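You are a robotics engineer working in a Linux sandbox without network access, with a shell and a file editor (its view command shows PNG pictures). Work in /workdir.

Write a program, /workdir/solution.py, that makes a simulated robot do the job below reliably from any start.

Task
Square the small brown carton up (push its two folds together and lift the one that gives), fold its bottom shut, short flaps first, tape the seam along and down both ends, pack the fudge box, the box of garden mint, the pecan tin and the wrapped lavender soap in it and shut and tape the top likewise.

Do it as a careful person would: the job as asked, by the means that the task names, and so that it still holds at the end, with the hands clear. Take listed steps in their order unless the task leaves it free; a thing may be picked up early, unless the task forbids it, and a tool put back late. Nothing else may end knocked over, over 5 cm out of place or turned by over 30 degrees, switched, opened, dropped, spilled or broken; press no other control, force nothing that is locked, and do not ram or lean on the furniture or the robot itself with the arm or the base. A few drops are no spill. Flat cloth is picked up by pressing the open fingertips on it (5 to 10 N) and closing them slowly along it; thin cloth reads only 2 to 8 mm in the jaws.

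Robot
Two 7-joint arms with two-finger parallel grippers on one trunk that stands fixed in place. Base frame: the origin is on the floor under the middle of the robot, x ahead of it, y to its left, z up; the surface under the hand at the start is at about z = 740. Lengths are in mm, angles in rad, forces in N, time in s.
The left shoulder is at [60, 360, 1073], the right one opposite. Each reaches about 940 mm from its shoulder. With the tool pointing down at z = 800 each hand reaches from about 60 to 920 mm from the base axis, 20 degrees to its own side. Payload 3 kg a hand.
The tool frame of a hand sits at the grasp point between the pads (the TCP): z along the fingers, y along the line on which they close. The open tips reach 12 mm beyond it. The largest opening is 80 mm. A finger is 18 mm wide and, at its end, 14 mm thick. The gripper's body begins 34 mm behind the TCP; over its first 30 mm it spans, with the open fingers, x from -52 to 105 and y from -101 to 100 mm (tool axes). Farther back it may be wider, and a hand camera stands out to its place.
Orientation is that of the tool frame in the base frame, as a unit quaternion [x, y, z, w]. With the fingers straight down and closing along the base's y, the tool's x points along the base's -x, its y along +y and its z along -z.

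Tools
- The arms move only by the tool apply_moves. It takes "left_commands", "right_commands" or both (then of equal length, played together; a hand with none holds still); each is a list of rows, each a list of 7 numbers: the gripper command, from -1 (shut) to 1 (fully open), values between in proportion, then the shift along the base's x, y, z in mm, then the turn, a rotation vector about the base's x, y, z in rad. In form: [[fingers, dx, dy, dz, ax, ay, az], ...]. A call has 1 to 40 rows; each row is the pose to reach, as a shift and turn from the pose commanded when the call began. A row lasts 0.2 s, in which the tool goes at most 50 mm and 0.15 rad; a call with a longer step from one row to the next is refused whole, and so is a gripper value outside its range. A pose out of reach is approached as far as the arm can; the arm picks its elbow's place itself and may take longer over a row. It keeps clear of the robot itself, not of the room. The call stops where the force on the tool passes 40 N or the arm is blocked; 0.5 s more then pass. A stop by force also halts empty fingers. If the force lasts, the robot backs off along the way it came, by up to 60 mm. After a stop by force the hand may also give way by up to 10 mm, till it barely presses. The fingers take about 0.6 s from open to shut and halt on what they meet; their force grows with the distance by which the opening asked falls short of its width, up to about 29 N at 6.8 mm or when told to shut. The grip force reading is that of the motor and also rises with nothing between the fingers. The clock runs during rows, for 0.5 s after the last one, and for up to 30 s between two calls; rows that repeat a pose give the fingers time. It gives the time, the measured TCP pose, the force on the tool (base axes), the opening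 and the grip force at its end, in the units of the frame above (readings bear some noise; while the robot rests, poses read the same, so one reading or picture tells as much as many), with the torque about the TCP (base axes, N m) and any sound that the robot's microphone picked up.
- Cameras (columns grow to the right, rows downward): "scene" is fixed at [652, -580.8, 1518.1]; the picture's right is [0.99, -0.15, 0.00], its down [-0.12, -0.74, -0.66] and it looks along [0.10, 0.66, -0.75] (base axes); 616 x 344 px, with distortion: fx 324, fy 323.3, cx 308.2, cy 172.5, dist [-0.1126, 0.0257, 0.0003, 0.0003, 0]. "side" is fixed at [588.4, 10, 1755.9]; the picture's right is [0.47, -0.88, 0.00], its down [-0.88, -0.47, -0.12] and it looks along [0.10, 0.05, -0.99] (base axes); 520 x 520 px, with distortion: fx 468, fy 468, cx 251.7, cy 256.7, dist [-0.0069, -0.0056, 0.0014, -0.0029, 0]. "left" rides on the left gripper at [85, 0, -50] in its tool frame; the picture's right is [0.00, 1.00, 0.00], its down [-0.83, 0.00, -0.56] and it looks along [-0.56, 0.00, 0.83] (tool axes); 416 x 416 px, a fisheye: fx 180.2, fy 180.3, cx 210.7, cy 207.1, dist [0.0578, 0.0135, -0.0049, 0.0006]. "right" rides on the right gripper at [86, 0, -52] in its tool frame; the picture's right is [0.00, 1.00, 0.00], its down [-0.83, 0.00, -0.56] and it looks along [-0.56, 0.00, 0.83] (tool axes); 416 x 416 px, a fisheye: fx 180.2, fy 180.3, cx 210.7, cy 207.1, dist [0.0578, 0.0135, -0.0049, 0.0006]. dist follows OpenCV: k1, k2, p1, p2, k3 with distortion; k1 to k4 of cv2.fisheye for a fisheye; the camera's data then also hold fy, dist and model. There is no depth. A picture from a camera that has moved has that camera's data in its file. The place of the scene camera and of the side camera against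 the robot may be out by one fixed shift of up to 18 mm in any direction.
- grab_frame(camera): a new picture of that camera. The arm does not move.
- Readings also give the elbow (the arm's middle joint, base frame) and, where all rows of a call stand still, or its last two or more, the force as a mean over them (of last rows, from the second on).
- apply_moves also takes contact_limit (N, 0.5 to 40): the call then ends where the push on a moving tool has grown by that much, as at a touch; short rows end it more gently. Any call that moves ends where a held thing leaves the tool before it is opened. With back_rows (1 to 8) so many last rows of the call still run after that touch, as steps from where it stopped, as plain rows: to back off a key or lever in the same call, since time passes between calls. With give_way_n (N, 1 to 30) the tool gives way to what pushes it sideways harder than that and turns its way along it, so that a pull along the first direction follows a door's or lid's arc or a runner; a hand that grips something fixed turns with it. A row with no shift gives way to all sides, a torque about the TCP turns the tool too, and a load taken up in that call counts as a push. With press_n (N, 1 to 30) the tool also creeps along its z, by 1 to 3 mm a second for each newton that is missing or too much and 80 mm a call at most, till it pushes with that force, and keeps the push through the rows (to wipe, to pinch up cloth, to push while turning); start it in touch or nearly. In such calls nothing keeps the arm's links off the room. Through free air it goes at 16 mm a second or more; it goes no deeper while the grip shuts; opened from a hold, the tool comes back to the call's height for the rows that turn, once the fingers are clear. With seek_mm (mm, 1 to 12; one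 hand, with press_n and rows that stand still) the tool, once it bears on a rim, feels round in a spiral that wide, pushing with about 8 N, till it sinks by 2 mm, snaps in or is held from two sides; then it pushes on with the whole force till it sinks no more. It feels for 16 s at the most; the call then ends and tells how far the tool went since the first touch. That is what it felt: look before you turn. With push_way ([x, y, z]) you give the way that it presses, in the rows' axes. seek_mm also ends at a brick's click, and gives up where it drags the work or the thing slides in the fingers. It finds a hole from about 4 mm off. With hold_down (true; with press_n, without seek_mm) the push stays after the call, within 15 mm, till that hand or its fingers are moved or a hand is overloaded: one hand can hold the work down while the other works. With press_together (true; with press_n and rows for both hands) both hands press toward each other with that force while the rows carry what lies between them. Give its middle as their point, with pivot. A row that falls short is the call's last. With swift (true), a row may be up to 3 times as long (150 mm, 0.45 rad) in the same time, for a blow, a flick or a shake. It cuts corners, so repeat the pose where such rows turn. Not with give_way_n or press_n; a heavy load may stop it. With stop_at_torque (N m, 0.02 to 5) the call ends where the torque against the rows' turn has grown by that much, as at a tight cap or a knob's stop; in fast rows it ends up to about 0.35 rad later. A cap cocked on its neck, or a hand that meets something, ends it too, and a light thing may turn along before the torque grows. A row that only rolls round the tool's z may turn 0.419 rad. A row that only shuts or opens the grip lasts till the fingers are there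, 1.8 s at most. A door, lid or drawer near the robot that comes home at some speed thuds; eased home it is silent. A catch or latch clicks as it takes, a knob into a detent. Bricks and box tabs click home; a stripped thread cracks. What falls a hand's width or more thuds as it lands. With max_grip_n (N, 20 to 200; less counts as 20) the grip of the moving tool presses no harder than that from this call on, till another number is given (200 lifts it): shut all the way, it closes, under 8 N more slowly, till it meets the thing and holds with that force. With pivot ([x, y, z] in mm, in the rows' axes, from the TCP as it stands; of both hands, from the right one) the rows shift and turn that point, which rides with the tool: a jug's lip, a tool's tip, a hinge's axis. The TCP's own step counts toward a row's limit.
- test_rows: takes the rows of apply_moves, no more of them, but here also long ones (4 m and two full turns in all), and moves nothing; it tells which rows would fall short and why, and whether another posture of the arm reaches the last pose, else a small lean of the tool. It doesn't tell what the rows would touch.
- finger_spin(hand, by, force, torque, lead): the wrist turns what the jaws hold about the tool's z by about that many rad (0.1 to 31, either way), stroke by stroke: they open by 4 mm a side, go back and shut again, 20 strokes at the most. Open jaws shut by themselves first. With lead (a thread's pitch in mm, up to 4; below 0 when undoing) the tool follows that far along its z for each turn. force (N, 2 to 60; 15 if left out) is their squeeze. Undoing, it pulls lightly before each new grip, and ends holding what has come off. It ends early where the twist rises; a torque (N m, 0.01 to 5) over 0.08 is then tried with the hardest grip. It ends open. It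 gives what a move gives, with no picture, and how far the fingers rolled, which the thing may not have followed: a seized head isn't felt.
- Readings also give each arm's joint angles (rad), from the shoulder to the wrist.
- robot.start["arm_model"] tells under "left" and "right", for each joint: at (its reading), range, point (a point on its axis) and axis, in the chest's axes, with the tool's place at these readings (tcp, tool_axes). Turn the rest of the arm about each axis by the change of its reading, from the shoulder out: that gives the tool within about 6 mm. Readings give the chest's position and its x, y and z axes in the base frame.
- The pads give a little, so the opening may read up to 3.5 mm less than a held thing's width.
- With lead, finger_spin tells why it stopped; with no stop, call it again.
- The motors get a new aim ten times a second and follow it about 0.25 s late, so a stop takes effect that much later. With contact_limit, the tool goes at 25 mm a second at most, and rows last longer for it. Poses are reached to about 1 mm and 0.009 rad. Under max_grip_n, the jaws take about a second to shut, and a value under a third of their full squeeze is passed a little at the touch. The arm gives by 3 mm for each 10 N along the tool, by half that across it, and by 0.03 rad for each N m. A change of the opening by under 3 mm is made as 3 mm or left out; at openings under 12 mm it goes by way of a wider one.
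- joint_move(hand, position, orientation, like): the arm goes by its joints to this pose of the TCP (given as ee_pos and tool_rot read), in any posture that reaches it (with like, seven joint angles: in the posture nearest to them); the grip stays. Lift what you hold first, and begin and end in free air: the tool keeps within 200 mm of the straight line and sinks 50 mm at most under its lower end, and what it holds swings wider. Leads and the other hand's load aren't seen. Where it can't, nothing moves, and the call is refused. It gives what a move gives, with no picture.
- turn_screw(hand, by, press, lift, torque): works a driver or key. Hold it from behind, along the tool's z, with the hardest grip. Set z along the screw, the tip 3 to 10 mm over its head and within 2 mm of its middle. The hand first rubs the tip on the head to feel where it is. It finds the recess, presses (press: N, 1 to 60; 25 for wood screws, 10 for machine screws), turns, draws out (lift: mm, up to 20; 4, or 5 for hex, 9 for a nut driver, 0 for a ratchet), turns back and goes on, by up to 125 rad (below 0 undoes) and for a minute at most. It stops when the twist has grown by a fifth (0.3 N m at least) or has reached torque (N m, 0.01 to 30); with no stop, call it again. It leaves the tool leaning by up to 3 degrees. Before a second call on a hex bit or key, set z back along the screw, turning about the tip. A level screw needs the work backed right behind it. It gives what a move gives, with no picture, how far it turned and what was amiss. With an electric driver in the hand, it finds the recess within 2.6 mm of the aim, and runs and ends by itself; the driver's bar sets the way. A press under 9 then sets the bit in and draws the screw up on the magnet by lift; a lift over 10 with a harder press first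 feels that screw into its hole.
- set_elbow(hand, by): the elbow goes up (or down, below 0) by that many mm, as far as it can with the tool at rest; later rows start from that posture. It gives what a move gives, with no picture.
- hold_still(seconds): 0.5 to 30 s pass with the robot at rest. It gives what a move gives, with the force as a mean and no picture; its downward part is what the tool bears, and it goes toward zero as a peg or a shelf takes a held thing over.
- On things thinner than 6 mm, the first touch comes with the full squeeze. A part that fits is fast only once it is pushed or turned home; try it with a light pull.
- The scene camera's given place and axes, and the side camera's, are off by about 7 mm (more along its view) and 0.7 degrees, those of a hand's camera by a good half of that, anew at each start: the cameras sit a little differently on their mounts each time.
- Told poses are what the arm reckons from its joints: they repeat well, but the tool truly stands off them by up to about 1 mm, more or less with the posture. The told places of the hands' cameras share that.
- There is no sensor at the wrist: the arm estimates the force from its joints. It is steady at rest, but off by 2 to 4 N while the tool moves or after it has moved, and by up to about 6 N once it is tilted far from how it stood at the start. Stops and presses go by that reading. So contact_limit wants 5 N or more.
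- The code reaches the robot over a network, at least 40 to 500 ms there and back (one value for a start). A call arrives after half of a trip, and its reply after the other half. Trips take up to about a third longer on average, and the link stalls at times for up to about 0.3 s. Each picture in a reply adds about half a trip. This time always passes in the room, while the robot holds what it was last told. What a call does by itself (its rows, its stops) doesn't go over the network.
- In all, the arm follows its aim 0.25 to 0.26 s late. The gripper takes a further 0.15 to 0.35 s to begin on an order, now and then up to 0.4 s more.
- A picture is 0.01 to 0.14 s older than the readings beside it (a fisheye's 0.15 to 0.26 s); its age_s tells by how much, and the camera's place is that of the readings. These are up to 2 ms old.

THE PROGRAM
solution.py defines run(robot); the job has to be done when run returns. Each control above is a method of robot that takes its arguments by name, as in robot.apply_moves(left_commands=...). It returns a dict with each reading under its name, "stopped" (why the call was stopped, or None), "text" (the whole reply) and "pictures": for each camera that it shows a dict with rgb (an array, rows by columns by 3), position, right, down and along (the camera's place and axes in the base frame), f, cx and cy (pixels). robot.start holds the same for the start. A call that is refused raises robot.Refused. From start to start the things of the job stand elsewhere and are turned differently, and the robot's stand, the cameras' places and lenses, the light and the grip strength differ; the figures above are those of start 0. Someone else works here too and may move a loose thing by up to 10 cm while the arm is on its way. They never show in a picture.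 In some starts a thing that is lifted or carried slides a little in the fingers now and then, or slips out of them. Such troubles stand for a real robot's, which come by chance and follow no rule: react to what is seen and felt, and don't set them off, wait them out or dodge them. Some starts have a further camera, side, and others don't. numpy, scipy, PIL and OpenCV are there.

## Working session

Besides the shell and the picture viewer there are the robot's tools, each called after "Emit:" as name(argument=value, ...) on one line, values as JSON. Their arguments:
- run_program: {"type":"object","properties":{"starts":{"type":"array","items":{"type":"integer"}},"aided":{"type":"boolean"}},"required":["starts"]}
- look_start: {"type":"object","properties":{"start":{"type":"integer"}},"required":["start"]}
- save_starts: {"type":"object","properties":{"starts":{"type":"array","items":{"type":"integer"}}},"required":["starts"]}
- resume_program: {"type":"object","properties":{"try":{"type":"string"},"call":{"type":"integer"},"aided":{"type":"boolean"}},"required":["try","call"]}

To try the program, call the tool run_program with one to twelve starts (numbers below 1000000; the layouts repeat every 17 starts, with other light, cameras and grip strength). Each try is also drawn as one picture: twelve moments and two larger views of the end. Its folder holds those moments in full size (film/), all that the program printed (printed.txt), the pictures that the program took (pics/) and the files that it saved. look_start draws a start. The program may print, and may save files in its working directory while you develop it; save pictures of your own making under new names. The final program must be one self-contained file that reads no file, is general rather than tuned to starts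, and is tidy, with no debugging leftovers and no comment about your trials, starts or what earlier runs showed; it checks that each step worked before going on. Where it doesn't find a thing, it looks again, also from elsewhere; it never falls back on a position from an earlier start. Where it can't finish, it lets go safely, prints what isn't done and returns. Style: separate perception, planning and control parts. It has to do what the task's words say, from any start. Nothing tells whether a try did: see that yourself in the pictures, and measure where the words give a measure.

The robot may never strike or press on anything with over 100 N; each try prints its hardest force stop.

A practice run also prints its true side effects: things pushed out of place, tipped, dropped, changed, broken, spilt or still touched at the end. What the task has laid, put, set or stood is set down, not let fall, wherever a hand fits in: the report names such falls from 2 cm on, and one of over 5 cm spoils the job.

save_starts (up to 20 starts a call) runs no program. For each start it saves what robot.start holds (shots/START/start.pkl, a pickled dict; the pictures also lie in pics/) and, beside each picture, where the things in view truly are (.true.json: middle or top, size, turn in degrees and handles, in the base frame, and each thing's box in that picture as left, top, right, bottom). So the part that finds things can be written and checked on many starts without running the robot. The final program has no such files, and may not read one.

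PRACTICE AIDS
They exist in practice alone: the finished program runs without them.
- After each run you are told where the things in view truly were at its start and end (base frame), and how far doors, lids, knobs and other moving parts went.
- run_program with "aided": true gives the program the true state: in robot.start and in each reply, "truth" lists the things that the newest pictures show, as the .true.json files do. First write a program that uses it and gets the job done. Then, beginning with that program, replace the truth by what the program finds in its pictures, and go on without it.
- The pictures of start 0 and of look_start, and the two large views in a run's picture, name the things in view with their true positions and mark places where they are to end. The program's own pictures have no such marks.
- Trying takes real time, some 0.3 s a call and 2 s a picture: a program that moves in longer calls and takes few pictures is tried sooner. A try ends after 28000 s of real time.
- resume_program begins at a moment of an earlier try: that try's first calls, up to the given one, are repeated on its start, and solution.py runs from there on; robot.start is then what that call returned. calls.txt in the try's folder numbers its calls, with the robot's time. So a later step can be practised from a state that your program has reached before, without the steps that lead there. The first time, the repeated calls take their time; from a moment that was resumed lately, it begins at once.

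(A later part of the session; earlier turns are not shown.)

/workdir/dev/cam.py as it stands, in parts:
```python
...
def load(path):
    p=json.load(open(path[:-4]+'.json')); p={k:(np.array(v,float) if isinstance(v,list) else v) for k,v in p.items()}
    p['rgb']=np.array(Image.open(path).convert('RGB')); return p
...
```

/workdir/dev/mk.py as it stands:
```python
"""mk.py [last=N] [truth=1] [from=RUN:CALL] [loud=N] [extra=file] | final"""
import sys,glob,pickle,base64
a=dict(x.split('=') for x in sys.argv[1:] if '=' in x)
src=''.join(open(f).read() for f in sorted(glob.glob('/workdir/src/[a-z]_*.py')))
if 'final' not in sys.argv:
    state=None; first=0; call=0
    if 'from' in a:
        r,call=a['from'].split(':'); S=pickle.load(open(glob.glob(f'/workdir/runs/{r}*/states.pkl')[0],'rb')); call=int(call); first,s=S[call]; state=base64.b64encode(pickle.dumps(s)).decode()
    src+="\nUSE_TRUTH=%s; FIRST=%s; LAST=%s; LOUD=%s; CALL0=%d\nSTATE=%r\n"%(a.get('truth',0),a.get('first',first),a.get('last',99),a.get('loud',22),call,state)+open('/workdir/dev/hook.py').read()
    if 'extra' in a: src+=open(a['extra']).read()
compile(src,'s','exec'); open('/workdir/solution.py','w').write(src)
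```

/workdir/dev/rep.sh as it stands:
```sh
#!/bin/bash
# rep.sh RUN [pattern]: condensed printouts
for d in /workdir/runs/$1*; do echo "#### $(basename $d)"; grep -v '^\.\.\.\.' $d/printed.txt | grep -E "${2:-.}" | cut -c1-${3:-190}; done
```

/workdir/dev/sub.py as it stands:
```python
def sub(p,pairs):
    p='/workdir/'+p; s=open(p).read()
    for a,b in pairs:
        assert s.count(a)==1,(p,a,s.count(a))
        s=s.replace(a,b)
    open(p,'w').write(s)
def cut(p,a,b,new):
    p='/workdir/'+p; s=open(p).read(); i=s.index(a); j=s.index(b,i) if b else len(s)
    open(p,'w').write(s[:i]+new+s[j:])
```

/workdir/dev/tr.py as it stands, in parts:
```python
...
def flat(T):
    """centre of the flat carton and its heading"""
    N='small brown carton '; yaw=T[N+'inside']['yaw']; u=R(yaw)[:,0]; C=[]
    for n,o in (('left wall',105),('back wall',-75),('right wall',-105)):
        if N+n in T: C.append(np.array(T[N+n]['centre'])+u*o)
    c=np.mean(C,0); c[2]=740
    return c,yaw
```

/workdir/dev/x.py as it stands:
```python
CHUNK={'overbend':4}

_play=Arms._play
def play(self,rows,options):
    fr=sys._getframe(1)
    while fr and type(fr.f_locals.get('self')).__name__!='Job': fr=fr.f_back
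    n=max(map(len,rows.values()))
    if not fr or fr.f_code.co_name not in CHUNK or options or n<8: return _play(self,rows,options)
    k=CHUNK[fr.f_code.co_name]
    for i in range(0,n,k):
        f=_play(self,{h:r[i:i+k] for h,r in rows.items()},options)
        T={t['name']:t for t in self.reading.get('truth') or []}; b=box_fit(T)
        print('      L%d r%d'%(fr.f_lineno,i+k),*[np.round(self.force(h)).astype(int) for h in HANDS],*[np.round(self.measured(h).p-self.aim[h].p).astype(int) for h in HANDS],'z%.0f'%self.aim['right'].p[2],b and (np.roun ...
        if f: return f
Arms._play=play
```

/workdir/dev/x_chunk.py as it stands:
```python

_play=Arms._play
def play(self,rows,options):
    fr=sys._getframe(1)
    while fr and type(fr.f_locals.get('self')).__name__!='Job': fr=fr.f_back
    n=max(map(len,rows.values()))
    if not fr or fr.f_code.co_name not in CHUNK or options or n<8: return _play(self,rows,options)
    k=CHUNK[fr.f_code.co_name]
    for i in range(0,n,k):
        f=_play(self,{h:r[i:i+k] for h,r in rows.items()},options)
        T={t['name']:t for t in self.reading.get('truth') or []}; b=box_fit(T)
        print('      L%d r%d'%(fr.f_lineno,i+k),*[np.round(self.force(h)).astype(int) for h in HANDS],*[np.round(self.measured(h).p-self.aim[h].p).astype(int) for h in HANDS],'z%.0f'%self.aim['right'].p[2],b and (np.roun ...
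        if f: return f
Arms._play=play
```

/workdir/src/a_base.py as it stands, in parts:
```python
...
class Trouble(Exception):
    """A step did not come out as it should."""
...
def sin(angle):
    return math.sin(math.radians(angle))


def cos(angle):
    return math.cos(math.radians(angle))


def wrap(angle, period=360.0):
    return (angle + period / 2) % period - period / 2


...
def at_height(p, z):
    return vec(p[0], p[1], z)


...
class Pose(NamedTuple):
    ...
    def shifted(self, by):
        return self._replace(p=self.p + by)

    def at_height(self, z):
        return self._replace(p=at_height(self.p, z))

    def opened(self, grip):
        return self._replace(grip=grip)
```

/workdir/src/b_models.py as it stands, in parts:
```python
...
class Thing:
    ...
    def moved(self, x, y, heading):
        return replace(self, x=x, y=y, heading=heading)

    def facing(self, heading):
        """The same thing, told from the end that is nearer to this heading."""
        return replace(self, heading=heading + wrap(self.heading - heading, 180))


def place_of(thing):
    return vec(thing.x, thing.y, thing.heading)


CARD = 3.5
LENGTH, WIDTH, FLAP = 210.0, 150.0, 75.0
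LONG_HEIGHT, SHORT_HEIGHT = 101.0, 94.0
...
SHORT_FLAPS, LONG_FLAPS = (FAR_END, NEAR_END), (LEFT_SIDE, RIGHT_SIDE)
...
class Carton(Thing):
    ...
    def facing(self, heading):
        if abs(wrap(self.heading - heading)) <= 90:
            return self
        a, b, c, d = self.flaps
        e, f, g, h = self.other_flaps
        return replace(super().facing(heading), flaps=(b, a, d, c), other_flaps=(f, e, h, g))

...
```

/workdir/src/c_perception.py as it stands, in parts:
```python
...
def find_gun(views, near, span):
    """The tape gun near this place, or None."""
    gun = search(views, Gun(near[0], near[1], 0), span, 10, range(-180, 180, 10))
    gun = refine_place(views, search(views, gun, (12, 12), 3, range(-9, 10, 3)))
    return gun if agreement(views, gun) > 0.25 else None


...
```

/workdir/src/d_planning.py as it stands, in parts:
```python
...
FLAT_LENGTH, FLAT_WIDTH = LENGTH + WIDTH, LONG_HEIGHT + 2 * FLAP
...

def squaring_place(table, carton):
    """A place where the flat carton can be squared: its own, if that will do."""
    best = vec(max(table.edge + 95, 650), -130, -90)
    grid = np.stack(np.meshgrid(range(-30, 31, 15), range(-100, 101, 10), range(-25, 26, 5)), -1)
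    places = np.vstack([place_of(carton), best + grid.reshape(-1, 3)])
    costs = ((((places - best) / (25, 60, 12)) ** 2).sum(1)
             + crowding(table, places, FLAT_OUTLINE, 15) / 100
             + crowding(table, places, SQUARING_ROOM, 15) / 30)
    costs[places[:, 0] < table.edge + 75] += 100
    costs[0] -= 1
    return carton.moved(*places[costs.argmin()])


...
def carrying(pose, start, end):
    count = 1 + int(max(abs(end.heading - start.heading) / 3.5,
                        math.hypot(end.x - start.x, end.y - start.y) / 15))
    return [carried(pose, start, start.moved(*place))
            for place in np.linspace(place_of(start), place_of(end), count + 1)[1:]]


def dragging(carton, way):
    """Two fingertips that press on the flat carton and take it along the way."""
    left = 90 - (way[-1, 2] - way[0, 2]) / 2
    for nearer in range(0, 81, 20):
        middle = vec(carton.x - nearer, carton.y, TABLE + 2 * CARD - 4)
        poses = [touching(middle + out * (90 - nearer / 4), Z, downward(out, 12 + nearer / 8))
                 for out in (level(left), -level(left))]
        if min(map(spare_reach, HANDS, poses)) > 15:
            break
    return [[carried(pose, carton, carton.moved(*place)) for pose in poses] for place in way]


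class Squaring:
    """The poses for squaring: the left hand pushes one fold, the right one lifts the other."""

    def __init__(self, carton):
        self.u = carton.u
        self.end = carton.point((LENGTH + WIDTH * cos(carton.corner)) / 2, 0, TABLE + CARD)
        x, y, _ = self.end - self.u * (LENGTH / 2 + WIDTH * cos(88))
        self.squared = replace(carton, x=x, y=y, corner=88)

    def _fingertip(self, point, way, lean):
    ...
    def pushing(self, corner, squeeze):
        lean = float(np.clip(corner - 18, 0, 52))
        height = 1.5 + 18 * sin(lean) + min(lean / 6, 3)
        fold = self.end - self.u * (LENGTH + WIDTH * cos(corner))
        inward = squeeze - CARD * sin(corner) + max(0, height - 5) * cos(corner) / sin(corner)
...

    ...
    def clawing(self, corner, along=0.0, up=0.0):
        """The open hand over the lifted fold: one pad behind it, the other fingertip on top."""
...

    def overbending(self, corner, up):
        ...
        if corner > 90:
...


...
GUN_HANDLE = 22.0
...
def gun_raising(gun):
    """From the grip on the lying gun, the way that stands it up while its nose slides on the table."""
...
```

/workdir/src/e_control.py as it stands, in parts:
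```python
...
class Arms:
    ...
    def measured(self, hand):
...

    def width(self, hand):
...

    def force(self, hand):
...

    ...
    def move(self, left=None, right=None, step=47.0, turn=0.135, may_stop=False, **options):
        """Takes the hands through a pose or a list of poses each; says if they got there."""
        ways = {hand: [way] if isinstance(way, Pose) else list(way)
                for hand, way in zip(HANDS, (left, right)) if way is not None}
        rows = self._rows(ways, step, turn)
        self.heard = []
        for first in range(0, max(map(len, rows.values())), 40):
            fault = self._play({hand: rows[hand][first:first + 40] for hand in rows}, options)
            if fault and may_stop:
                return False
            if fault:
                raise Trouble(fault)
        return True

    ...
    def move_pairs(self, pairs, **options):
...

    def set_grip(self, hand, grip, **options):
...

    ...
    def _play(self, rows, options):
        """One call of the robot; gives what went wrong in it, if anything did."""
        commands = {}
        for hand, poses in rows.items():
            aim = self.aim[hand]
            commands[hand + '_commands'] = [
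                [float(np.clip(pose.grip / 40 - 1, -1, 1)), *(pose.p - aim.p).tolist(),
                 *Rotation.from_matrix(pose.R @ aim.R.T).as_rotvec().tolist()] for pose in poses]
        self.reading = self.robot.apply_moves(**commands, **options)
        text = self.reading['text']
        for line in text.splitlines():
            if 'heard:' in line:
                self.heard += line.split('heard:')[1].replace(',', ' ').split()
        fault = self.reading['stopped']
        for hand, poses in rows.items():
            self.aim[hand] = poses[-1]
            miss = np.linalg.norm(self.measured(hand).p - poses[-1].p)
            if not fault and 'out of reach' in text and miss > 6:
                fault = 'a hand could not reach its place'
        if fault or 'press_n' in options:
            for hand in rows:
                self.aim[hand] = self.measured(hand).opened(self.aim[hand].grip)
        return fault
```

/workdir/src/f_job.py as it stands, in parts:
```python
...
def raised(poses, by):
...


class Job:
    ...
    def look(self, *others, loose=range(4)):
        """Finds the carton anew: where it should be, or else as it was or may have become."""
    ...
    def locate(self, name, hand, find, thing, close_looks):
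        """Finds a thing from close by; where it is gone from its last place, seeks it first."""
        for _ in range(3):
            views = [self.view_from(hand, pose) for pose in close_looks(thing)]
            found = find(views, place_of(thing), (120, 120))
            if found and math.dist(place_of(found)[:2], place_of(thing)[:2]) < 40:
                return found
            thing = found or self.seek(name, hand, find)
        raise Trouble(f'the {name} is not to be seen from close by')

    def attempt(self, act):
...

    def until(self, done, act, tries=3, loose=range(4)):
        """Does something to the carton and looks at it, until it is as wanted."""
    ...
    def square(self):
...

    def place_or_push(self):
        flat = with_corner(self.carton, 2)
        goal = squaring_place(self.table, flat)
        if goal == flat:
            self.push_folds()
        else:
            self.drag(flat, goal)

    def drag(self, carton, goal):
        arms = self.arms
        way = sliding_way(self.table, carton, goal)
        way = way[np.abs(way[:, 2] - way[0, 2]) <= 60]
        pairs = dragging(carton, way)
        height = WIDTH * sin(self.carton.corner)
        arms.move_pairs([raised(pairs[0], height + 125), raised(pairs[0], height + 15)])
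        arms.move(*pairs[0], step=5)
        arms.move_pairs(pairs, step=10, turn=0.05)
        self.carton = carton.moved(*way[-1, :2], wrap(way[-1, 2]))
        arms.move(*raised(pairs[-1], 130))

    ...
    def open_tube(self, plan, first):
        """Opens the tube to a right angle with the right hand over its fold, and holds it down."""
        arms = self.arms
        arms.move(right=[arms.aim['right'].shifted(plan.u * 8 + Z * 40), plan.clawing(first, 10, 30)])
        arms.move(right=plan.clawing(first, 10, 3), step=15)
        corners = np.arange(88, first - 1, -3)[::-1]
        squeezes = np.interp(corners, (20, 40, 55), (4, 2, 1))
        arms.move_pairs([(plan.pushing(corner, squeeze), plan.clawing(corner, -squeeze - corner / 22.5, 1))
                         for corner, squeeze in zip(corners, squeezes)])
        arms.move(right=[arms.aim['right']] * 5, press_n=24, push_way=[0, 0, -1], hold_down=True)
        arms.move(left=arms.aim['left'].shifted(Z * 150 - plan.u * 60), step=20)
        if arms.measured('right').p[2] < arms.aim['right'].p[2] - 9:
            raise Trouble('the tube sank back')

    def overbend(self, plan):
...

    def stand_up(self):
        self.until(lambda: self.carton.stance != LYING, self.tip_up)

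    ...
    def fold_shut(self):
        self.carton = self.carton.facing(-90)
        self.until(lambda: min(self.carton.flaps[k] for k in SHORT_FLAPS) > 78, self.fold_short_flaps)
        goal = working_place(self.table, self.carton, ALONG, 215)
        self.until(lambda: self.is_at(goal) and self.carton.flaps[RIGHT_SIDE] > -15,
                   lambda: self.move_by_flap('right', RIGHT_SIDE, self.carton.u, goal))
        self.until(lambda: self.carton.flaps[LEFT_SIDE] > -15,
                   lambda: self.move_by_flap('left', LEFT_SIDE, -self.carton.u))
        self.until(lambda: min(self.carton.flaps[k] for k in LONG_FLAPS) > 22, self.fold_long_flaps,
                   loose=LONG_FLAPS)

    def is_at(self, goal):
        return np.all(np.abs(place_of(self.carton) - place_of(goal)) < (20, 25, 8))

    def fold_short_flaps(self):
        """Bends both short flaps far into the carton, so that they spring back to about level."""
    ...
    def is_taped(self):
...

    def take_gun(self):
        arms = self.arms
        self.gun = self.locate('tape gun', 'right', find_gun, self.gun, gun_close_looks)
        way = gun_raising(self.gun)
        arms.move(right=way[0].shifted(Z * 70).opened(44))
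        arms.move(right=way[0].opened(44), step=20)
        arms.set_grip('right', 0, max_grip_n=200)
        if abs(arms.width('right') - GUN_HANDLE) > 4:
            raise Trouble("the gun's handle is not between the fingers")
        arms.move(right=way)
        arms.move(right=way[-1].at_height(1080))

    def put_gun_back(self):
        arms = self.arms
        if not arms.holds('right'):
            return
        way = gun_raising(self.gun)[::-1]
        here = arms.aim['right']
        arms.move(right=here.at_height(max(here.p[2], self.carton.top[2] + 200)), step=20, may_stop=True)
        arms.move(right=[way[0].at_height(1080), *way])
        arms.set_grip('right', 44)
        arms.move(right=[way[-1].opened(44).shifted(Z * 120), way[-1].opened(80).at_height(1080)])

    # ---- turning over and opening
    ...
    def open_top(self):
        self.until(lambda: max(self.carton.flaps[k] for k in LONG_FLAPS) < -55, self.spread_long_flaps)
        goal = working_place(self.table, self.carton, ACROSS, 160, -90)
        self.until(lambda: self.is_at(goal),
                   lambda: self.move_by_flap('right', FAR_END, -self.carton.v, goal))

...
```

Emit:
resume_program(try="073_start16", call=28, aided=true)

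```text
start 16: the program ran to its end; ended at 262 s after 83 calls; force stops 5, the hardest at 54 N; side effects: none; picture: runs/075_start16/film.png
truly, at the start (base frame, mm): small brown carton middle [607.0, -87.0, 742.0], turned -6.0 degrees; fudge box middle [634.0, 135.0, 760.0], turned 46.0 degrees; small brown carton inside top [602.0, -131.0, 818.0], turned -6.0 degrees; box of garden mint middle [562.0, 204.0, 764.0], turned 46.0 degrees; pecan tin middle [701.0, 205.0, 763.0], turned 46.0 degrees; wrapped lavender soap middle [633.0, 271.0, 757.0], turned 46.0 degrees; small brown carton left bottom flap middle [568.0, -168.0, 748.0], turned to 0.0 degrees (shut 90.0, open 0.0); small brown carton front bottom flap middle [597.0, -175.0, 742.0], turned to 0.0 degrees (shut 90.0, open 0.0); wooden gift tray middle [629.0, 202.0, 745.0], turned 46.0 degrees; small brown carton left wall middle [577.0, -84.0, 748.0], turned to 2.0 degrees (shut 90.0, open 0.0); small brown carton back bottom flap middle [746.0, -191.0, 751.0], turned to 0.0 degrees (shut 90.0, open 0.0); small brown carton back wall middle [756.0, -102.0, 751.0], turned to 178.0 degrees (shut 90.0, open 0.0); small brown carton left top flap middle [586.0, 1.0, 748.0], turned to 0.0 degrees (shut 90.0, open 0.0); lid middle [650.0, 560.0, 1010.0], turned 90.0 degrees; small brown carton front top flap middle [616.0, 2.0, 742.0], turned to 0.0 degrees (shut 90.0, open 0.0); water bottle middle [650.0, 560.0, 906.0], turned 90.0 degrees
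truly, at the end (base frame, mm): small brown carton middle [654.0, -76.0, 742.0], turned -93.0 degrees; fudge box middle [634.0, 135.0, 760.0], turned 46.0 degrees; small brown carton inside top [609.0, -74.0, 818.0], turned -93.0 degrees; box of garden mint middle [562.0, 204.0, 764.0], turned 46.0 degrees; pecan tin middle [701.0, 205.0, 763.0], turned 46.0 degrees; wrapped lavender soap middle [633.0, 271.0, 757.0], turned 46.0 degrees; small brown carton left bottom flap middle [571.0, -41.0, 754.0], turned to -1.2 degrees (shut 90.0, open 0.0); small brown carton back bottom flap middle [557.0, -220.0, 762.0], turned to -1.1 degrees (shut 90.0, open 0.0); small brown carton back wall middle [646.0, -225.0, 762.0], turned to 173.9 degrees (shut 90.0, open 0.0); small brown carton left wall middle [656.0, -46.0, 754.0], turned to 6.1 degrees (shut 90.0, open 0.0); small brown carton right bottom flap middle [560.0, -251.0, 750.0], turned to 0.1 degrees (shut 90.0, open 0.0); small brown carton right wall middle [645.0, -256.0, 750.0], turned to 6.1 degrees (shut 90.0, open 0.0); small brown carton front bottom flap middle [565.0, -72.0, 743.0], turned to 1.2 degrees (shut 90.0, open 0.0); small brown carton back top flap middle [735.0, -230.0, 762.0], turned to -0.3 degrees (shut 90.0, open 0.0); small brown carton right top flap middle [729.0, -260.0, 750.0], turned to 0.6 degrees (shut 90.0, open 0.0); small brown carton left top flap middle [740.0, -50.0, 754.0], turned to 0.1 degrees (shut 90.0, open 0.0)
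truly, parts that move: small brown carton left bottom flap turns from 90 (shut) to 0 (open) degrees: 0 at the start, -1.4 to 0 on the way, -1.2 at the end; small brown carton front bottom flap turns from 90 (shut) to 0 (open) degrees: 0 at the start, 0 to 1.7 on the way, 1.2 at the end; small brown carton left wall turns from 90 (shut) to 0 (open) degrees: 2 at the start, 2 to 91.7 on the way, 6.1 at the end; small brown carton back bottom flap turns from 90 (shut) to 0 (open) degrees: 0 at the start, -1.3 to 0.4 on the way, -1.1 at the end; small brown carton back wall turns from 90 (shut) to 0 (open) degrees: 178 at the start, 88.3 to 178 on the way, 173.9 at the end; small brown carton left top flap turns from 90 (shut) to 0 (open) degrees: 0 at the start, 0 to 0.3 on the way, 0.1 at the end; small brown carton front top flap turns from 90 (shut) to 0 (open) degrees: 0 at the start, 0 to 0.3 on the way, 0.2 at the end; small brown carton right wall turns from 90 (shut) to 0 (open) degrees: 2 at the start, 2 to 91.7 on the way, 6.1 at the end
..........................................................................................................................................................................................................................................................................................................................................................................................................................................................................................................................................................................................................................................................................................................................................................................................................................................................................................................................................................................................................................................................................................................................................................................................................................................................................................................................................................................................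.........................................................................................................................................................................................................................................................................................................................................................................................................................................................................................................................................................................................................................................................................................................................................................................................................................................................................................................................................................................................................................................................................................................................................................................................................
```

```bash
cd /workdir; dev/rep.sh 075
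```

```text
#### 075_start16
== 1 squaring the carton #0 t55
    #31 break_creases:1395 F[-1 28  4][ -3 -27   4] w0.0,0.0 
    #37 open_tube:1410 F[ 1 10 -4][ -6 -10  24] w0.0,73.8 
    #38 open_tube:1411 F[-1  5  3][-1 -3  3] w0.0,70.0 stopped in row 3 (right hand): the force on the tool passed its limit at 43 N (the reading
Starting the step anew: stopped in row 3 (right hand): the force on the tool passed its limit at 43 N (the readings are from after the stop); the commanded pose is now the measured one.
  look #45 t103 ying(648,-235,-95) c39 F[0, 1, 0, 0] a0.84 | true ying(648,-234,-94) c39 F[0, 0, 0, 0] 0.6s
    #46 jm right 0.1 -> -0.9
    #48 drag:1375 F[0 1 0][-1  1  5] w0.0,1.5 stopped in row 19 (right hand): the force on the tool passed its limit at 50 N (the readin
Starting the step anew: stopped in row 19 (right hand): the force on the tool passed its limit at 50 N (the readings are from after the stop); the commanded pose is now the measured one.
  look #54 t124 ying(649,-228,-95) c21 F[0, 0, -1, 0] a0.86 | true ying(650,-228,-94) c19 F[0, -1, -1, 1] 0.5s
    #56 drag:1375 F[-5  4 14][-9  0 26] w0.0,0.0 
    #57 drag:1376 F[-1 11 14][-2  7 21] w0.0,0.0 
  look #61 t141 ying(650,-152,-94) c6 F[1, -1, -2, 0] a0.92 | true ying(650,-152,-93) c6 F[0, -1, -1, 1] 0.6s
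    #63 drag:1375 F[-4  4 13][-10  -1  28] w0.0,0.0 
    #64 drag:1376 F[-1  9 14][-2  6 24] w0.0,0.0 
  look #68 t156 ying(650,-159,-95) c6 F[1, -1, -2, 1] a0.94 | true ying(650,-159,-95) c6 F[0, -1, -1, 1] 0.6s
    #71 break_creases:1395 F[ 0 27  6][ -5 -27   5] w0.0,0.0 
    #77 open_tube:1410 F[ 1 12 -4][-4 -8 24] w0.0,73.5 
    #78 open_tube:1411 F[-1  2  2][-1 -2  3] w0.0,80.0 stopped in row 3 (right hand): the force on the tool passed its limit at 44 N (the reading
Starting the step anew: stopped in row 3 (right hand): the force on the tool passed its limit at 44 N (the readings are from after the stop); the commanded pose is now the measured one.
  look #85 t206 ying(644,-242,-96) c39 F[2, -1, -2, 1] a0.81 | true ying(644,-242,-96) c38 F[0, -1, -1, 1] 0.5s
    #87 drag:1375 F[0 2 1][0 1 6] w0.0,6.0 stopped in row 17 (right hand): the force on the tool passed its limit at 53 N (the readin
Starting the step anew: stopped in row 17 (right hand): the force on the tool passed its limit at 53 N (the readings are from after the stop); the commanded pose is now the measured one.
  look #93 t223 ying(651,-235,-92) c23 F[2, -1, -3, 1] a0.85 | true ying(651,-235,-91) c22 F[0, -1, -1, 1] 0.5s
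    #95 drag:1375 F[ 1  1 -1][0 2 7] w0.0,0.0 stopped in row 11 (right hand): the force on the tool passed its limit at 54 N (the readin
Starting the step anew: stopped in row 11 (right hand): the force on the tool passed its limit at 54 N (the readings are from after the stop); the commanded pose is now the measured one.
  look #101 t239 ying(654,-234,-91) c21 F[3, -1, -3, 1] a0.87 | true ying(654,-234,-91) c20 F[0, -1, -1, 1] 0.5s
    #103 drag:1375 F[-6  5 16][-8 -1 26] w0.0,0.0 
  look #108 t256 ying(649,-151,-93) c7 F[3, -1, -3, 1] a0.91 | true ying(650,-151,-93) c6 F[0, -1, -1, 1] 0.5s
FAILED the carton does not come out as it should
```

```bash
cd /workdir/dev; python - <<'E'
from sub import *
sub('src/d_planning.py',[
('''def squaring_place(table, carton):
    """A place where the flat carton can be squared: its own, if that will do."""
''','''def squaring_place(table, carton, slack):
    """A place where the flat carton can be squared: its own, if that is within slack of the best."""
'''),
('costs[0] -= 1','costs[0] -= slack'),
('''class Squaring:
''','''def flattening(carton, poses, first):
    """The way on which fingertips that rest on the half open tube press it flat."""
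    radii = [min(WIDTH, (pose.p - carton.centre) @ carton.u + FLAT_LENGTH / 2) for pose in poses]
    return [[pose.shifted((Z * sin(corner) + carton.u * (cos(corner) - 1)) * radius)
             for pose, radius in zip(poses, radii)] for corner in np.arange(0, first + 2, 2)[::-1]]


class Squaring:
'''),
])
sub('src/f_job.py',[
('squaring_place(self.table, flat)','squaring_place(self.table, flat, 1 + self.carton.corner / 5)'),
('''        height = WIDTH * sin(self.carton.corner)
        arms.move_pairs([raised(pairs[0], height + 125), raised(pairs[0], height + 15)])
        arms.move(*pairs[0], step=5)
''','''        down = flattening(carton, pairs[0], self.carton.corner)
        arms.move_pairs([raised(down[0], 120), raised(down[0], 15)])
        arms.move_pairs(down, step=5.5)
'''),
('''        arms.move(left=arms.aim['left'].shifted(Z * 150 - plan.u * 60), step=20)
        if arms.measured('right').p[2] < arms.aim['right'].p[2] - 9:
            raise Trouble('the tube sank back')
''','''        arms.move(left=arms.aim['left'].shifted(-plan.u * 30), step=6)
        if arms.measured('right').p[2] < plan.clawing(88).p[2] - 18:
            raise Trouble('the tube sank back')
        arms.move(left=arms.aim['left'].shifted(Z * 150 - plan.u * 30), step=30)
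'''),
])
E
cd ..; sed -i 's/if not fr or fr.f_code.co_name not in CHUNK or options or n<8/if not fr or fr.f_code.co_name not in CHUNK or options or n<4/' dev/x_chunk.py;  (echo "CHUNK={'overbend':4,'open_tube':12}"; cat dev/x_chunk.py) > dev/x.py; python dev/mk.py from=073_start16:28 last=1 extra=dev/x.py
```

```text
(no output)
```

Emit:
resume_program(try="073_start16", call=28, aided=true)

```text
start 16: the program ran to its end; ended at 276 s after 95 calls; force stops 6, the hardest at 51 N; side effects: none; picture: runs/076_start16/film.png
truly, at the start (base frame, mm): small brown carton middle [607.0, -87.0, 742.0], turned -6.0 degrees; fudge box middle [634.0, 135.0, 760.0], turned 46.0 degrees; small brown carton inside top [602.0, -131.0, 818.0], turned -6.0 degrees; box of garden mint middle [562.0, 204.0, 764.0], turned 46.0 degrees; pecan tin middle [701.0, 205.0, 763.0], turned 46.0 degrees; wrapped lavender soap middle [633.0, 271.0, 757.0], turned 46.0 degrees; small brown carton left bottom flap middle [568.0, -168.0, 748.0], turned to 0.0 degrees (shut 90.0, open 0.0); small brown carton front bottom flap middle [597.0, -175.0, 742.0], turned to 0.0 degrees (shut 90.0, open 0.0); wooden gift tray middle [629.0, 202.0, 745.0], turned 46.0 degrees; small brown carton left wall middle [577.0, -84.0, 748.0], turned to 2.0 degrees (shut 90.0, open 0.0); small brown carton back bottom flap middle [746.0, -191.0, 751.0], turned to 0.0 degrees (shut 90.0, open 0.0); small brown carton back wall middle [756.0, -102.0, 751.0], turned to 178.0 degrees (shut 90.0, open 0.0); small brown carton left top flap middle [586.0, 1.0, 748.0], turned to 0.0 degrees (shut 90.0, open 0.0); lid middle [650.0, 560.0, 1010.0], turned 90.0 degrees; small brown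 carton front top flap middle [616.0, 2.0, 742.0], turned to 0.0 degrees (shut 90.0, open 0.0); water bottle middle [650.0, 560.0, 906.0], turned 90.0 degrees
truly, at the end (base frame, mm): small brown carton middle [649.0, -231.0, 742.0], turned -94.0 degrees; fudge box middle [634.0, 135.0, 760.0], turned 46.0 degrees; small brown carton inside top [605.0, -228.0, 818.0], turned -94.0 degrees; box of garden mint middle [562.0, 204.0, 764.0], turned 46.0 degrees; pecan tin middle [701.0, 205.0, 763.0], turned 46.0 degrees; wrapped lavender soap middle [633.0, 271.0, 757.0], turned 46.0 degrees; small brown carton back bottom flap middle [560.0, -233.0, 896.0], turned to -0.8 degrees (shut 90.0, open 0.0); small brown carton back wall middle [648.0, -240.0, 895.0], turned to 93.4 degrees (shut 90.0, open 0.0); small brown carton back top flap middle [737.0, -246.0, 895.0], turned to -0.2 degrees (shut 90.0, open 0.0); small brown carton right bottom flap middle [556.0, -335.0, 818.0], turned to 0.4 degrees (shut 90.0, open 0.0); small brown carton right wall middle [641.0, -342.0, 818.0], turned to 86.6 degrees (shut 90.0, open 0.0); small brown carton left bottom flap middle [572.0, -123.0, 819.0], turned to -0.0 degrees (shut 90.0, open 0.0); small brown carton left wall middle [657.0, -129.0, 819.0], turned to 86.6 degrees (shut 90.0, open 0.0); small brown carton right top flap middle [726.0, -348.0, 818.0], turned to 0.4 degrees (shut 90.0, open 0.0); small brown carton left top flap middle [741.0, -135.0, 819.0], turned to -0.2 degrees (shut 90.0, open 0.0); small brown carton front bottom flap middle [561.0, -224.0, 742.0], turned to 0.4 degrees (shut 90.0, open 0.0)
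truly, parts that move: small brown carton left bottom flap turns from 90 (shut) to 0 (open) degrees: 0 at the start, -3.3 to 0 on the way, -0 at the end; small brown carton front bottom flap turns from 90 (shut) to 0 (open) degrees: 0 at the start, 0 to 3.9 on the way, 0.4 at the end; small brown carton left wall turns from 90 (shut) to 0 (open) degrees: 2 at the start, 2 to 135 on the way, 86.6 at the end; small brown carton back bottom flap turns from 90 (shut) to 0 (open) degrees: 0 at the start, -1.3 to 0.4 on the way, -0.8 at the end; small brown carton back wall turns from 90 (shut) to 0 (open) degrees: 178 at the start, 45 to 178 on the way, 93.4 at the end; small brown carton left top flap turns from 90 (shut) to 0 (open) degrees: 0 at the start, -0.3 to 0.3 on the way, -0.2 at the end; small brown carton front top flap turns from 90 (shut) to 0 (open) degrees: 0 at the start, 0 to 0.7 on the way, 0.6 at the end; small brown carton right wall turns from 90 (shut) to 0 (open) degrees: 2 at the start, 2 to 135 on the way, 86.6 at the end
...........................................................................................................................................................................................................................................................................................................................................................................................................................................................................................................................................................................................................................................................................................................................................................................................................................................................................................................................................................................................................................................................................................................................................................................................................................................................................................................................................................................................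........................................................................................................................................................................................................................................................................................................................................................................................................................................................................................................................................................................................................................................................................................................................................................................................................................................................................................................................................................................................................................................................................................................................................................................................................
```

```bash
cd /workdir; dev/rep.sh 076
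```

```text
#### 076_start16
== 1 squaring the carton #0 t55
    #31 break_creases:1402 F[ 0 28  4][ -3 -27   5] w0.0,0.0 
      L1411 r12 [0 1 2] [-3  0  1] [0 0 0] [0 0 0] z843 (array([ 651, -168,  775]), 24.69999999999999, 0)
      L1411 r24 [0 1 2] [-1 -1  1] [0 0 0] [1 0 0] z843 (array([ 651, -168,  775]), 24.69999999999999, 0)
      L1415 r12 [ 0  8 -3] [-2 -8  9] [ 1  4 -2] [ 1 -2  4] z878 (array([ 650, -195,  814]), 62.400000000000006, -3)
      L1415 r24 [-2 11 -2] [-1 -8  7] [ 2  6 -1] [ 1 -3  3] z900 (array([ 649, -227,  826]), 91.3, -4)
    #39 open_tube:1417 F[-1 10 -3][-7 -8 24] w0.0,73.6 
    #40 open_tube:1418 F[-1  3  2][-1 -1  2] w0.0,80.0 stopped in row 3 (right hand): the force on the tool passed its limit at 51 N (the reading
      L1418 r12 [-1  3  2] [-1 -1  2] [0 0 0] [ 0  1 -4] z903 (array([ 649, -227,  819]), 85.2, 0)
Starting the step anew: stopped in row 3 (right hand): the force on the tool passed its limit at 51 N (the readings are from after the stop); the commanded pose is now the measured one.
  look #47 t104 ying(646,-245,-95) c40 F[1, 0, 0, 0] a0.81 | true ying(647,-245,-94) c38 F[0, 0, 0, 0] 0.5s
    #48 jm right 0.1 -> -0.9
    #50 drag:1382 F[0 3 3][-1  1  8] w0.0,0.6 stopped in row 20 (right hand): the force on the tool passed its limit at 48 N (the readin
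Starting the step anew: stopped in row 20 (right hand): the force on the tool passed its limit at 48 N (the readings are from after the stop); the commanded pose is now the measured one.
  look #56 t125 ying(649,-262,-94) c26 F[1, 0, 0, 0] a0.86 | true ying(649,-262,-93) c22 F[0, -1, 0, 1] 0.5s
    #58 drag:1382 F[-2  1  3][2 0 5] w0.0,9.3 stopped in row 12 (right hand): the force on the tool passed its limit at 50 N (the readin
Starting the step anew: stopped in row 12 (right hand): the force on the tool passed its limit at 50 N (the readings are from after the stop); the commanded pose is now the measured one.
  look #64 t140 ying(645,-269,-97) c25 F[1, 0, 0, 0] a0.84 | true ying(645,-269,-95) c22 F[0, -1, 0, 1] 0.7s
    #66 drag:1382 F[-2  3  2][1 1 7] w0.0,0.0 stopped in row 12 (right hand): the force on the tool passed its limit at 47 N (the readin
Starting the step anew: stopped in row 12 (right hand): the force on the tool passed its limit at 47 N (the readings are from after the stop); the commanded pose is now the measured one.
  look #72 t156 ying(645,-274,-98) c24 F[1, 0, 0, 0] a0.82 | true ying(645,-274,-97) c22 F[0, -1, 0, 0] 0.6s
    #74 drag:1382 F[-1  1  1][1 1 7] w0.0,0.1 stopped in row 13 (right hand): the force on the tool passed its limit at 46 N (the readin
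Starting the step anew: stopped in row 13 (right hand): the force on the tool passed its limit at 46 N (the readings are from after the stop); the commanded pose is now the measured one.
  look #80 t172 ying(654,-282,-97) c24 F[1, 0, -1, 0] a0.82 | true ying(655,-282,-96) c22 F[0, -1, -1, 2] 0.5s
    #82 drag:1382 F[-2  2  1][-1  0  6] w0.0,0.4 stopped in row 12 (right hand): the force on the tool passed its limit at 44 N (the readin
Starting the step anew: stopped in row 12 (right hand): the force on the tool passed its limit at 44 N (the readings are from after the stop); the commanded pose is now the measured one.
  look #88 t188 ying(664,-287,-96) c22 F[2, -1, -1, 0] a0.82 | true ying(665,-287,-95) c22 F[0, -1, -1, 1] 0.7s
    #90 drag:1382 F[-3  5 14][-9  0 25] w0.0,0.0 
    #91 drag:1383 F[-3  9 17][-4  4 27] w0.0,0.0 
  look #95 t208 ying(651,-158,-94) c6 F[2, -1, -1, 0] a0.92 | true ying(653,-158,-94) c5 F[0, 0, -1, 0] 0.7s
    #98 break_creases:1402 F[ 0 28  3][ -4 -27   3] w0.0,0.0 
      L1411 r12 [ 0  0 -1] [0 0 2] [1 0 0] [-1  1  0] z843 (array([ 653, -166,  776]), 25.0, 0)
      L1411 r24 [ 0  0 -1] [ 0 -1  2] [1 0 0] [-1  0 -1] z843 (array([ 653, -166,  776]), 25.0, 0)
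      L1415 r12 [ 0  8 -4] [-1 -7  8] [ 1  5 -2] [ 0 -2  3] z878 (array([ 652, -193,  814]), 62.2, -3)
      L1415 r24 [-1 11 -2] [-2 -8  8] [ 2  5 -2] [ 0 -3  2] z900 (array([ 651, -225,  826]), 91.3, -4)
    #106 open_tube:1417 F[ 0  9 -4][-8 -8 24] w0.0,73.6 
    #107 open_tube:1418 F[-1  0  2][-7 -2 24] w0.0,71.2 
      L1418 r12 [-1  0  2] [-7 -2 24] [0 0 0] [ 0  4 -5] z903 (array([ 651, -222,  819]), 89.0, 0)
    #108 open_tube:1421 F[0 2 2][-5 -2 23] w0.0,71.2 
      L1421 r12 [0 2 2] [-5 -2 23] [0 0 0] [ 0  4 -5] z903 (array([ 651, -222,  819]), 89.0, 0)
    #109 overbend:1428 F[-1  2  2][-3  1 24] w0.0,73.3 
      L1428 r4 [-1  2  2] [-3  1 24] [-1  0  0] [1 1 1] z895 (array([ 652, -210,  818]), 98.2, 0)
    #110 overbend:1428 F[0 2 2][-2  5 24] w0.0,73.3 
      L1428 r8 [0 2 2] [-2  5 24] [-1  0  1] [1 4 2] z890 (array([ 653, -196,  814]), 109.0, 0)
      L1428 r12 [0 2 3] [-1  0  6] [0 0 0] [-1  2 -9] z881 (array([ 651, -192,  804]), 125.7, 0)
      L1428 r16 [0 3 3] [-1 -1  2] [0 0 0] [ -2   1 -10] z869 (array([ 652, -181,  797]), 134.5, 0)
    #113 overbend:1428 F[0 3 3][ -7 -10  27] w0.0,70.0 
      L1428 r20 [0 3 3] [ -7 -10  27] [-1  0  1] [ 0 -4  2] z855 (array([ 654, -174,  796]), 135.0, 0)
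      L1430 r4 [0 3 3] [-1  2  3] [0 0 0] [ -2   0 -10] z872 (array([ 653, -180,  799]), 132.5, 0)
      L1430 r8 [0 3 3] [ 0 -2  1] [0 0 0] [ -2   1 -10] z886 (array([ 652, -189,  806]), 123.6, 0)
      L1430 r12 [0 3 3] [-1 -1  2] [0 0 0] [ -2   1 -10] z898 (array([ 651, -200,  812]), 114.2, 0)
      L1430 r16 [0 3 3] [-1  1  6] [0 0 0] [-2  1 -8] z903 (array([ 650, -211,  816]), 105.7, 0)
      L1430 r20 [0 2 3] [-3  2  8] [0 0 0] [-1  1 -7] z906 (array([ 650, -221,  818]), 97.2, 0)
      L1430 r24 [0 3 3] [-4  0  9] [0 0 0] [-1  1 -6] z906 (array([ 649, -229,  819]), 91.6, 0)
  look #123 t274 ying(648,-236,-95) c86 F[1, 0, -2, 0] a0.79 | true ying(649,-235,-94) c87 F[0, 0, -1, 0] 1.1s
== end #123 t274
```

```bash
cd /workdir/dev; python - <<'E'
from sub import *
sub('src/d_planning.py',[
('np.arange(0, first + 2, 2)[::-1]]','np.arange(2, first + 2, 2)[::-1]]'),
('TABLE + 2 * CARD - 4)','TABLE + 2 * CARD - 5.5)'),
])
sub('src/e_control.py',[("if fault or 'press_n' in options:","if fault:")])
sub('src/f_job.py',[
('''        arms.move_pairs(pairs, step=10, turn=0.05)
''','''        arms.move_pairs([flattening(carton.moved(*place), pair, 2)[0]
                         for place, pair in zip(way, pairs)], step=10, turn=0.05)
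'''),
])
cut('src/f_job.py',"        arms.move(right=[arms.aim['right']] * 5","    def stand_up",'''        arms.move(plan.pushing(88, -4), plan.clawing(88, -5, -8), step=1.2)
        arms.move(left=arms.aim['left'].shifted(-plan.u * 30), step=8)
        if arms.force('right')[2] < 8:
            raise Trouble('the tube sank back')
        arms.move(left=arms.aim['left'].shifted(Z * 150 - plan.u * 30), step=30)

    def overbend(self, plan):
        """Leans the tube well past square, so that it springs back to square."""
        arms = self.arms
        arms.move(right=list(map(plan.overbending, (100, 110, 120, 130, 136), (-9, -9, -7, -5, -5))),
                  step=6)
        arms.move(right=[plan.overbending(corner, 1).shifted(plan.u * 5)
                         for corner in (125, 110, 95, 85)], step=6)
        arms.move(right=arms.aim['right'].shifted(Z * 90 + plan.u * 10))

''')
E
cd ..; (echo "CHUNK={'overbend':6,'open_tube':5}"; cat dev/x_chunk.py) > dev/x.py; python dev/mk.py from=073_start16:28 last=1 extra=dev/x.py
```

```text
(no output)
```

Emit:
resume_program(try="073_start16", call=28, aided=true)

```text
start 16: the program ran to its end; ended at 128 s after 32 calls; force stops 0; side effects: none; picture: runs/077_start16/film.png
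truly, at the start (base frame, mm): small brown carton middle [607.0, -87.0, 742.0], turned -6.0 degrees; fudge box middle [634.0, 135.0, 760.0], turned 46.0 degrees; small brown carton inside top [602.0, -131.0, 818.0], turned -6.0 degrees; box of garden mint middle [562.0, 204.0, 764.0], turned 46.0 degrees; pecan tin middle [701.0, 205.0, 763.0], turned 46.0 degrees; wrapped lavender soap middle [633.0, 271.0, 757.0], turned 46.0 degrees; small brown carton left bottom flap middle [568.0, -168.0, 748.0], turned to 0.0 degrees (shut 90.0, open 0.0); small brown carton front bottom flap middle [597.0, -175.0, 742.0], turned to 0.0 degrees (shut 90.0, open 0.0); wooden gift tray middle [629.0, 202.0, 745.0], turned 46.0 degrees; small brown carton left wall middle [577.0, -84.0, 748.0], turned to 2.0 degrees (shut 90.0, open 0.0); small brown carton back bottom flap middle [746.0, -191.0, 751.0], turned to 0.0 degrees (shut 90.0, open 0.0); small brown carton back wall middle [756.0, -102.0, 751.0], turned to 178.0 degrees (shut 90.0, open 0.0); small brown carton left top flap middle [586.0, 1.0, 748.0], turned to 0.0 degrees (shut 90.0, open 0.0); lid middle [650.0, 560.0, 1010.0], turned 90.0 degrees; small brown carton front top flap middle [616.0, 2.0, 742.0], turned to 0.0 degrees (shut 90.0, open 0.0); water bottle middle [650.0, 560.0, 906.0], turned 90.0 degrees
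truly, at the end (base frame, mm): small brown carton middle [648.0, -223.0, 742.0], turned -94.0 degrees; fudge box middle [634.0, 135.0, 760.0], turned 46.0 degrees; small brown carton inside top [603.0, -220.0, 818.0], turned -94.0 degrees; box of garden mint middle [562.0, 204.0, 764.0], turned 46.0 degrees; pecan tin middle [701.0, 205.0, 763.0], turned 46.0 degrees; wrapped lavender soap middle [633.0, 271.0, 757.0], turned 46.0 degrees; small brown carton back bottom flap middle [558.0, -228.0, 895.0], turned to 0.4 degrees (shut 90.0, open 0.0); small brown carton back wall middle [647.0, -234.0, 895.0], turned to 94.4 degrees (shut 90.0, open 0.0); small brown carton back top flap middle [736.0, -241.0, 895.0], turned to 0.0 degrees (shut 90.0, open 0.0); small brown carton left bottom flap middle [571.0, -116.0, 819.0], turned to 0.0 degrees (shut 90.0, open 0.0); small brown carton right wall middle [640.0, -335.0, 818.0], turned to 85.6 degrees (shut 90.0, open 0.0); small brown carton right bottom flap middle [555.0, -329.0, 818.0], turned to -0.0 degrees (shut 90.0, open 0.0); small brown carton left wall middle [655.0, -122.0, 819.0], turned to 85.6 degrees (shut 90.0, open 0.0); small brown carton right top flap middle [724.0, -341.0, 818.0], turned to 0.0 degrees (shut 90.0, open 0.0); small brown carton left top flap middle [740.0, -128.0, 819.0], turned to 0.3 degrees (shut 90.0, open 0.0); blue tape gun middle [664.0, -464.0, 769.0], turned -4.0 degrees
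truly, parts that move: small brown carton left bottom flap turns from 90 (shut) to 0 (open) degrees: 0 at the start, 0 to 0 on the way, 0 at the end; small brown carton front bottom flap turns from 90 (shut) to 0 (open) degrees: 0 at the start, 0 to 0 on the way, 0 at the end; small brown carton left wall turns from 90 (shut) to 0 (open) degrees: 2 at the start, 2 to 135 on the way, 85.6 at the end; small brown carton back bottom flap turns from 90 (shut) to 0 (open) degrees: 0 at the start, 0 to 0.4 on the way, 0.4 at the end; small brown carton back wall turns from 90 (shut) to 0 (open) degrees: 178 at the start, 45 to 178 on the way, 94.4 at the end; small brown carton left top flap turns from 90 (shut) to 0 (open) degrees: 0 at the start, 0 to 0.3 on the way, 0.3 at the end; small brown carton front top flap turns from 90 (shut) to 0 (open) degrees: 0 at the start, 0 to 0 on the way, 0 at the end; small brown carton right wall turns from 90 (shut) to 0 (open) degrees: 2 at the start, 2 to 135 on the way, 85.6 at the end
...............................................................................................................................................................................................................................................................................................................................................................................................................................................................................................................................................................................................................................................................................................................................................................................................................................................................................................................................................................................................................................................................................................................................................................................................................................................................................................................................................................................................................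....................................................................................................................................................................................................................................................................................................................................................................................................................................................................................................................................................................................................................................................................................................................................................................................................................................................................................................................................................................................................................................................................................................................................................................................
```

```bash
cd /workdir; dev/rep.sh 077 | grep -v '#.*open_tube' | tail -22
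```

```text
      L1412 r15 [0 0 1] [-1 -1  1] [0 0 0] [0 0 0] z843 (array([ 651, -168,  775]), 24.69999999999999, 0)
      L1416 r5 [ 1 13 -3] [ -1 -12   8] [ 1  6 -2] [ 1 -4  4] z841 (array([ 652, -176,  793]), 40.099999999999994, -1)
      L1416 r10 [ 1 10 -3] [-1 -8  9] [ 1  5 -2] [ 1 -3  4] z869 (array([ 652, -189,  809]), 56.0, -3)
      L1416 r15 [ 0  4 -2] [ 0 -5  9] [ 0  3 -2] [ 1 -2  4] z889 (array([ 650, -205,  820]), 72.2, -3)
      L1416 r20 [-2  5 -2] [-1 -4  8] [ 1  2 -2] [1 0 4] z899 (array([ 649, -220,  826]), 87.8, -4)
      L1416 r25 [ 0  9 -2] [-1 -8  7] [ 2  5 -1] [ 1 -3  3] z900 (array([ 649, -227,  827]), 91.7, -4)
      L1418 r5 [-1  6 -1] [-3 -6 16] [ 1  4 -1] [ 1 -2  9] z895 (array([ 649, -226,  826]), 91.8, -4)
      L1418 r10 [-1  6  1] [ 0 -6 16] [1 3 0] [ 1 -2  8] z891 (array([ 649, -226,  819]), 88.3, 0)
      L1419 r5 [-1  0  2] [ 0 -2 14] [0 0 1] [1 0 7] z891 (array([ 649, -224,  819]), 89.3, 0)
      L1422 r5 [0 1 2] [ 0 -2 14] [0 1 0] [1 0 7] z891 (array([ 649, -224,  819]), 89.3, 0)
      L1422 r10 [-2  1  2] [ 1 -2 14] [0 0 0] [1 0 7] z891 (array([ 649, -224,  819]), 89.2, 0)
      L1427 r6 [-1  1  2] [ 0  0 15] [0 0 0] [2 1 9] z887 (array([ 651, -206,  816]), 103.4, 0)
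      L1427 r12 [-1  1  2] [ 1  1 11] [0 0 0] [1 2 5] z875 (array([ 652, -186,  809]), 119.7, 0)
      L1427 r18 [-1  1  2] [-1  0  4] [0 0 0] [0 0 1] z856 (array([ 652, -172,  797]), 134.6, 0)
      L1427 r24 [-2  1  2] [-2 -6 15] [0 0 0] [ 1 -3  7] z849 (array([ 653, -170,  796]), 135.0, 0)
      L1429 r6 [-1  1  2] [-2 -1  2] [0 0 0] [0 0 0] z873 (array([ 651, -183,  806]), 124.2, 0)
      L1429 r12 [-1  1  2] [-1  0  1] [0 0 0] [0 0 1] z891 (array([ 650, -199,  814]), 108.7, 0)
      L1429 r18 [-1  1  2] [0 1 0] [0 0 0] [0 0 0] z900 (array([ 648, -218,  818]), 94.0, 0)
      L1429 r24 [-1  1  2] [0 0 2] [0 0 0] [0 1 0] z900 (array([ 647, -228,  819]), 85.7, 0)
  look #59 t123 ying(647,-230,-95) c85 F[-1, 0, 0, 0] a0.86 | true ying(647,-229,-94) c86 F[0, 0, 0, 0] 0.6s
    #60 jm right 0.1 -> -0.9
== end #60 t127
```

```bash
cd /workdir/dev; python - <<'E'
from sub import *
sub('src/f_job.py',[
('plan.clawing(88, -5, -8)','plan.clawing(88, -5, -10)'),
('(-9, -9, -7, -5, -5)','(-10, -10, -8, -6, -6)'),
('''        self.until(lambda: self.is_at(goal) and''','''        self.until(lambda: is_at(self.carton, goal) and'''),
('''        self.until(lambda: self.is_at(goal),''','''        self.until(lambda: is_at(self.carton, goal),'''),
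('''    def is_at(self, goal):
        return np.all(np.abs(place_of(self.carton) - place_of(goal)) < (20, 25, 8))

''',''),
('''        for _ in range(3):
            self.attempt(self.tape_seam)
            if self.is_taped():
                return
            self.look(loose=LONG_FLAPS)
        raise Trouble('the tape does not lie along the seam and down both ends')
''','''        home = self.find_gun()
        for _ in range(4):
            self.attempt(self.tape_seam)
            self.bring_gun_home(home)
            if self.is_taped():
                return
            self.look(loose=LONG_FLAPS)
        raise Trouble('the tape does not lie along the seam and down both ends')
'''),
('''    def take_gun(self):
        arms = self.arms
        self.gun = self.locate('tape gun', 'right', find_gun, self.gun, gun_close_looks)
        way = gun_raising(self.gun)
        arms.move(right=way[0].shifted(Z * 70).opened(44))
        arms.move(right=way[0].opened(44), step=20)
        arms.set_grip('right', 0, max_grip_n=200)
        if abs(arms.width('right') - GUN_HANDLE) > 4:
            raise Trouble("the gun's handle is not between the fingers")
        arms.move(right=way)
        arms.move(right=way[-1].at_height(1080))
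''','''    def find_gun(self):
        self.gun = self.locate('tape gun', 'right', find_gun, self.gun, gun_close_looks)
        return self.gun

    def grip_gun(self):
        arms = self.arms
        grip = gun_raising(self.find_gun())[0]
        arms.move(right=grip.shifted(Z * 70).opened(44))
        arms.move(right=grip.opened(44), step=20)
        arms.set_grip('right', 0, max_grip_n=200)
        if abs(arms.width('right') - GUN_HANDLE) > 4:
            raise Trouble("the gun's handle is not between the fingers")

    def let_gun_go(self):
        pose = self.arms.aim['right'].opened(44)
        self.arms.move(right=pose)
        self.arms.move(right=[pose.shifted(Z * 120), pose.opened(80).at_height(1080)])

    def take_gun(self):
        self.grip_gun()
        way = gun_raising(self.gun)
        self.arms.move(right=[*way, way[-1].at_height(1080)])

    def bring_gun_home(self, home):
        """If the gun has come to lie elsewhere, slides it back to its place."""
        def slide():
            self.grip_gun()
            self.arms.move(right=carrying(self.arms.aim['right'], self.gun.facing(60, 360), home))
            self.gun = home
            self.let_gun_go()
        for _ in range(3):
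            if is_at(self.find_gun(), home):
                return
            self.attempt(slide)
        raise Trouble('the tape gun does not get back to its place')
'''),
('''        arms.set_grip('right', 44)
        arms.move(right=[way[-1].opened(44).shifted(Z * 120), way[-1].opened(80).at_height(1080)])
''','''        self.let_gun_go()
'''),
])
sub('src/b_models.py',[
('''    def facing(self, heading):
        """The same thing, told from the end that is nearer to this heading."""
        return replace(self, heading=heading + wrap(self.heading - heading, 180))
''','''    def facing(self, heading, period=180):
        """The same thing, told from the end that is nearer to this heading."""
        return replace(self, heading=heading + wrap(self.heading - heading, period))
'''),
('''CARD = 3.5
''','''def is_at(thing, goal):
    x, y, heading = place_of(thing) - place_of(goal)
    return abs(x) < 20 and abs(y) < 25 and abs(wrap(heading)) < 8


CARD = 3.5
'''),
])
E
cd ..; python - <<'E'
import pickle,glob,json
for s in range(17):
    f=glob.glob(f'shots/{s}/*.true.json')+glob.glob(f'shots/{s}/pics/*.true.json')
    T={}
    for g in f:
        d=json.load(open(g)); d=d if isinstance(d,list) else d.get('things',d)
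        for t in d: T[t['name']]=t
    g=T.get('blue tape gun'); print(s,g and (g['centre'],g['yaw']),[ (n[-7:],[round(v) for v in t['centre'][:2]]) for n,t in T.items() if 'carton' not in n and not any(k in n for k in('gun','fudge','mint','pecan','soap','lid'))])
E
python dev/mk.py
```

```text
0 ([783.0, -437.0, 769.0], -3.0) [('ft tray', [693, 263])]
1 None [('ft tray', [783, 137]), (' bottle', [750, 510])]
2 None [('ft tray', [592, 190])]
3 None [('ft tray', [667, 263]), (' bottle', [700, 610])]
4 None [('ft tray', [682, 192])]
5 None [('ft tray', [645, 310]), (' bottle', [650, 660])]
6 ([651.0, -460.0, 769.0], 19.0) [('ft tray', [590, 254]), (' bottle', [650, 610])]
7 None [('ft tray', [665, 207])]
8 None [('ft tray', [631, 202])]
9 None [('ft tray', [656, 255]), (' bottle', [700, 610])]
10 ([684.0, -480.0, 769.0], -1.0) [('ft tray', [625, 195])]
11 None [('ft tray', [686, 154]), (' bottle', [700, 510]), ('capsule', [420, 513])]
12 None [('ft tray', [749, 153]), ('capsule', [520, 513]), ('ll dish', [520, 530])]
13 None [('ft tray', [625, 161]), (' bottle', [700, 510])]
14 None [(' bottle', [650, 560]), ('ft tray', [575, 180])]
15 ([688.0, -417.0, 769.0], -1.0) [('ft tray', [638, 242])]
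16 None [('ft tray', [629, 202]), (' bottle', [650, 560])]
```

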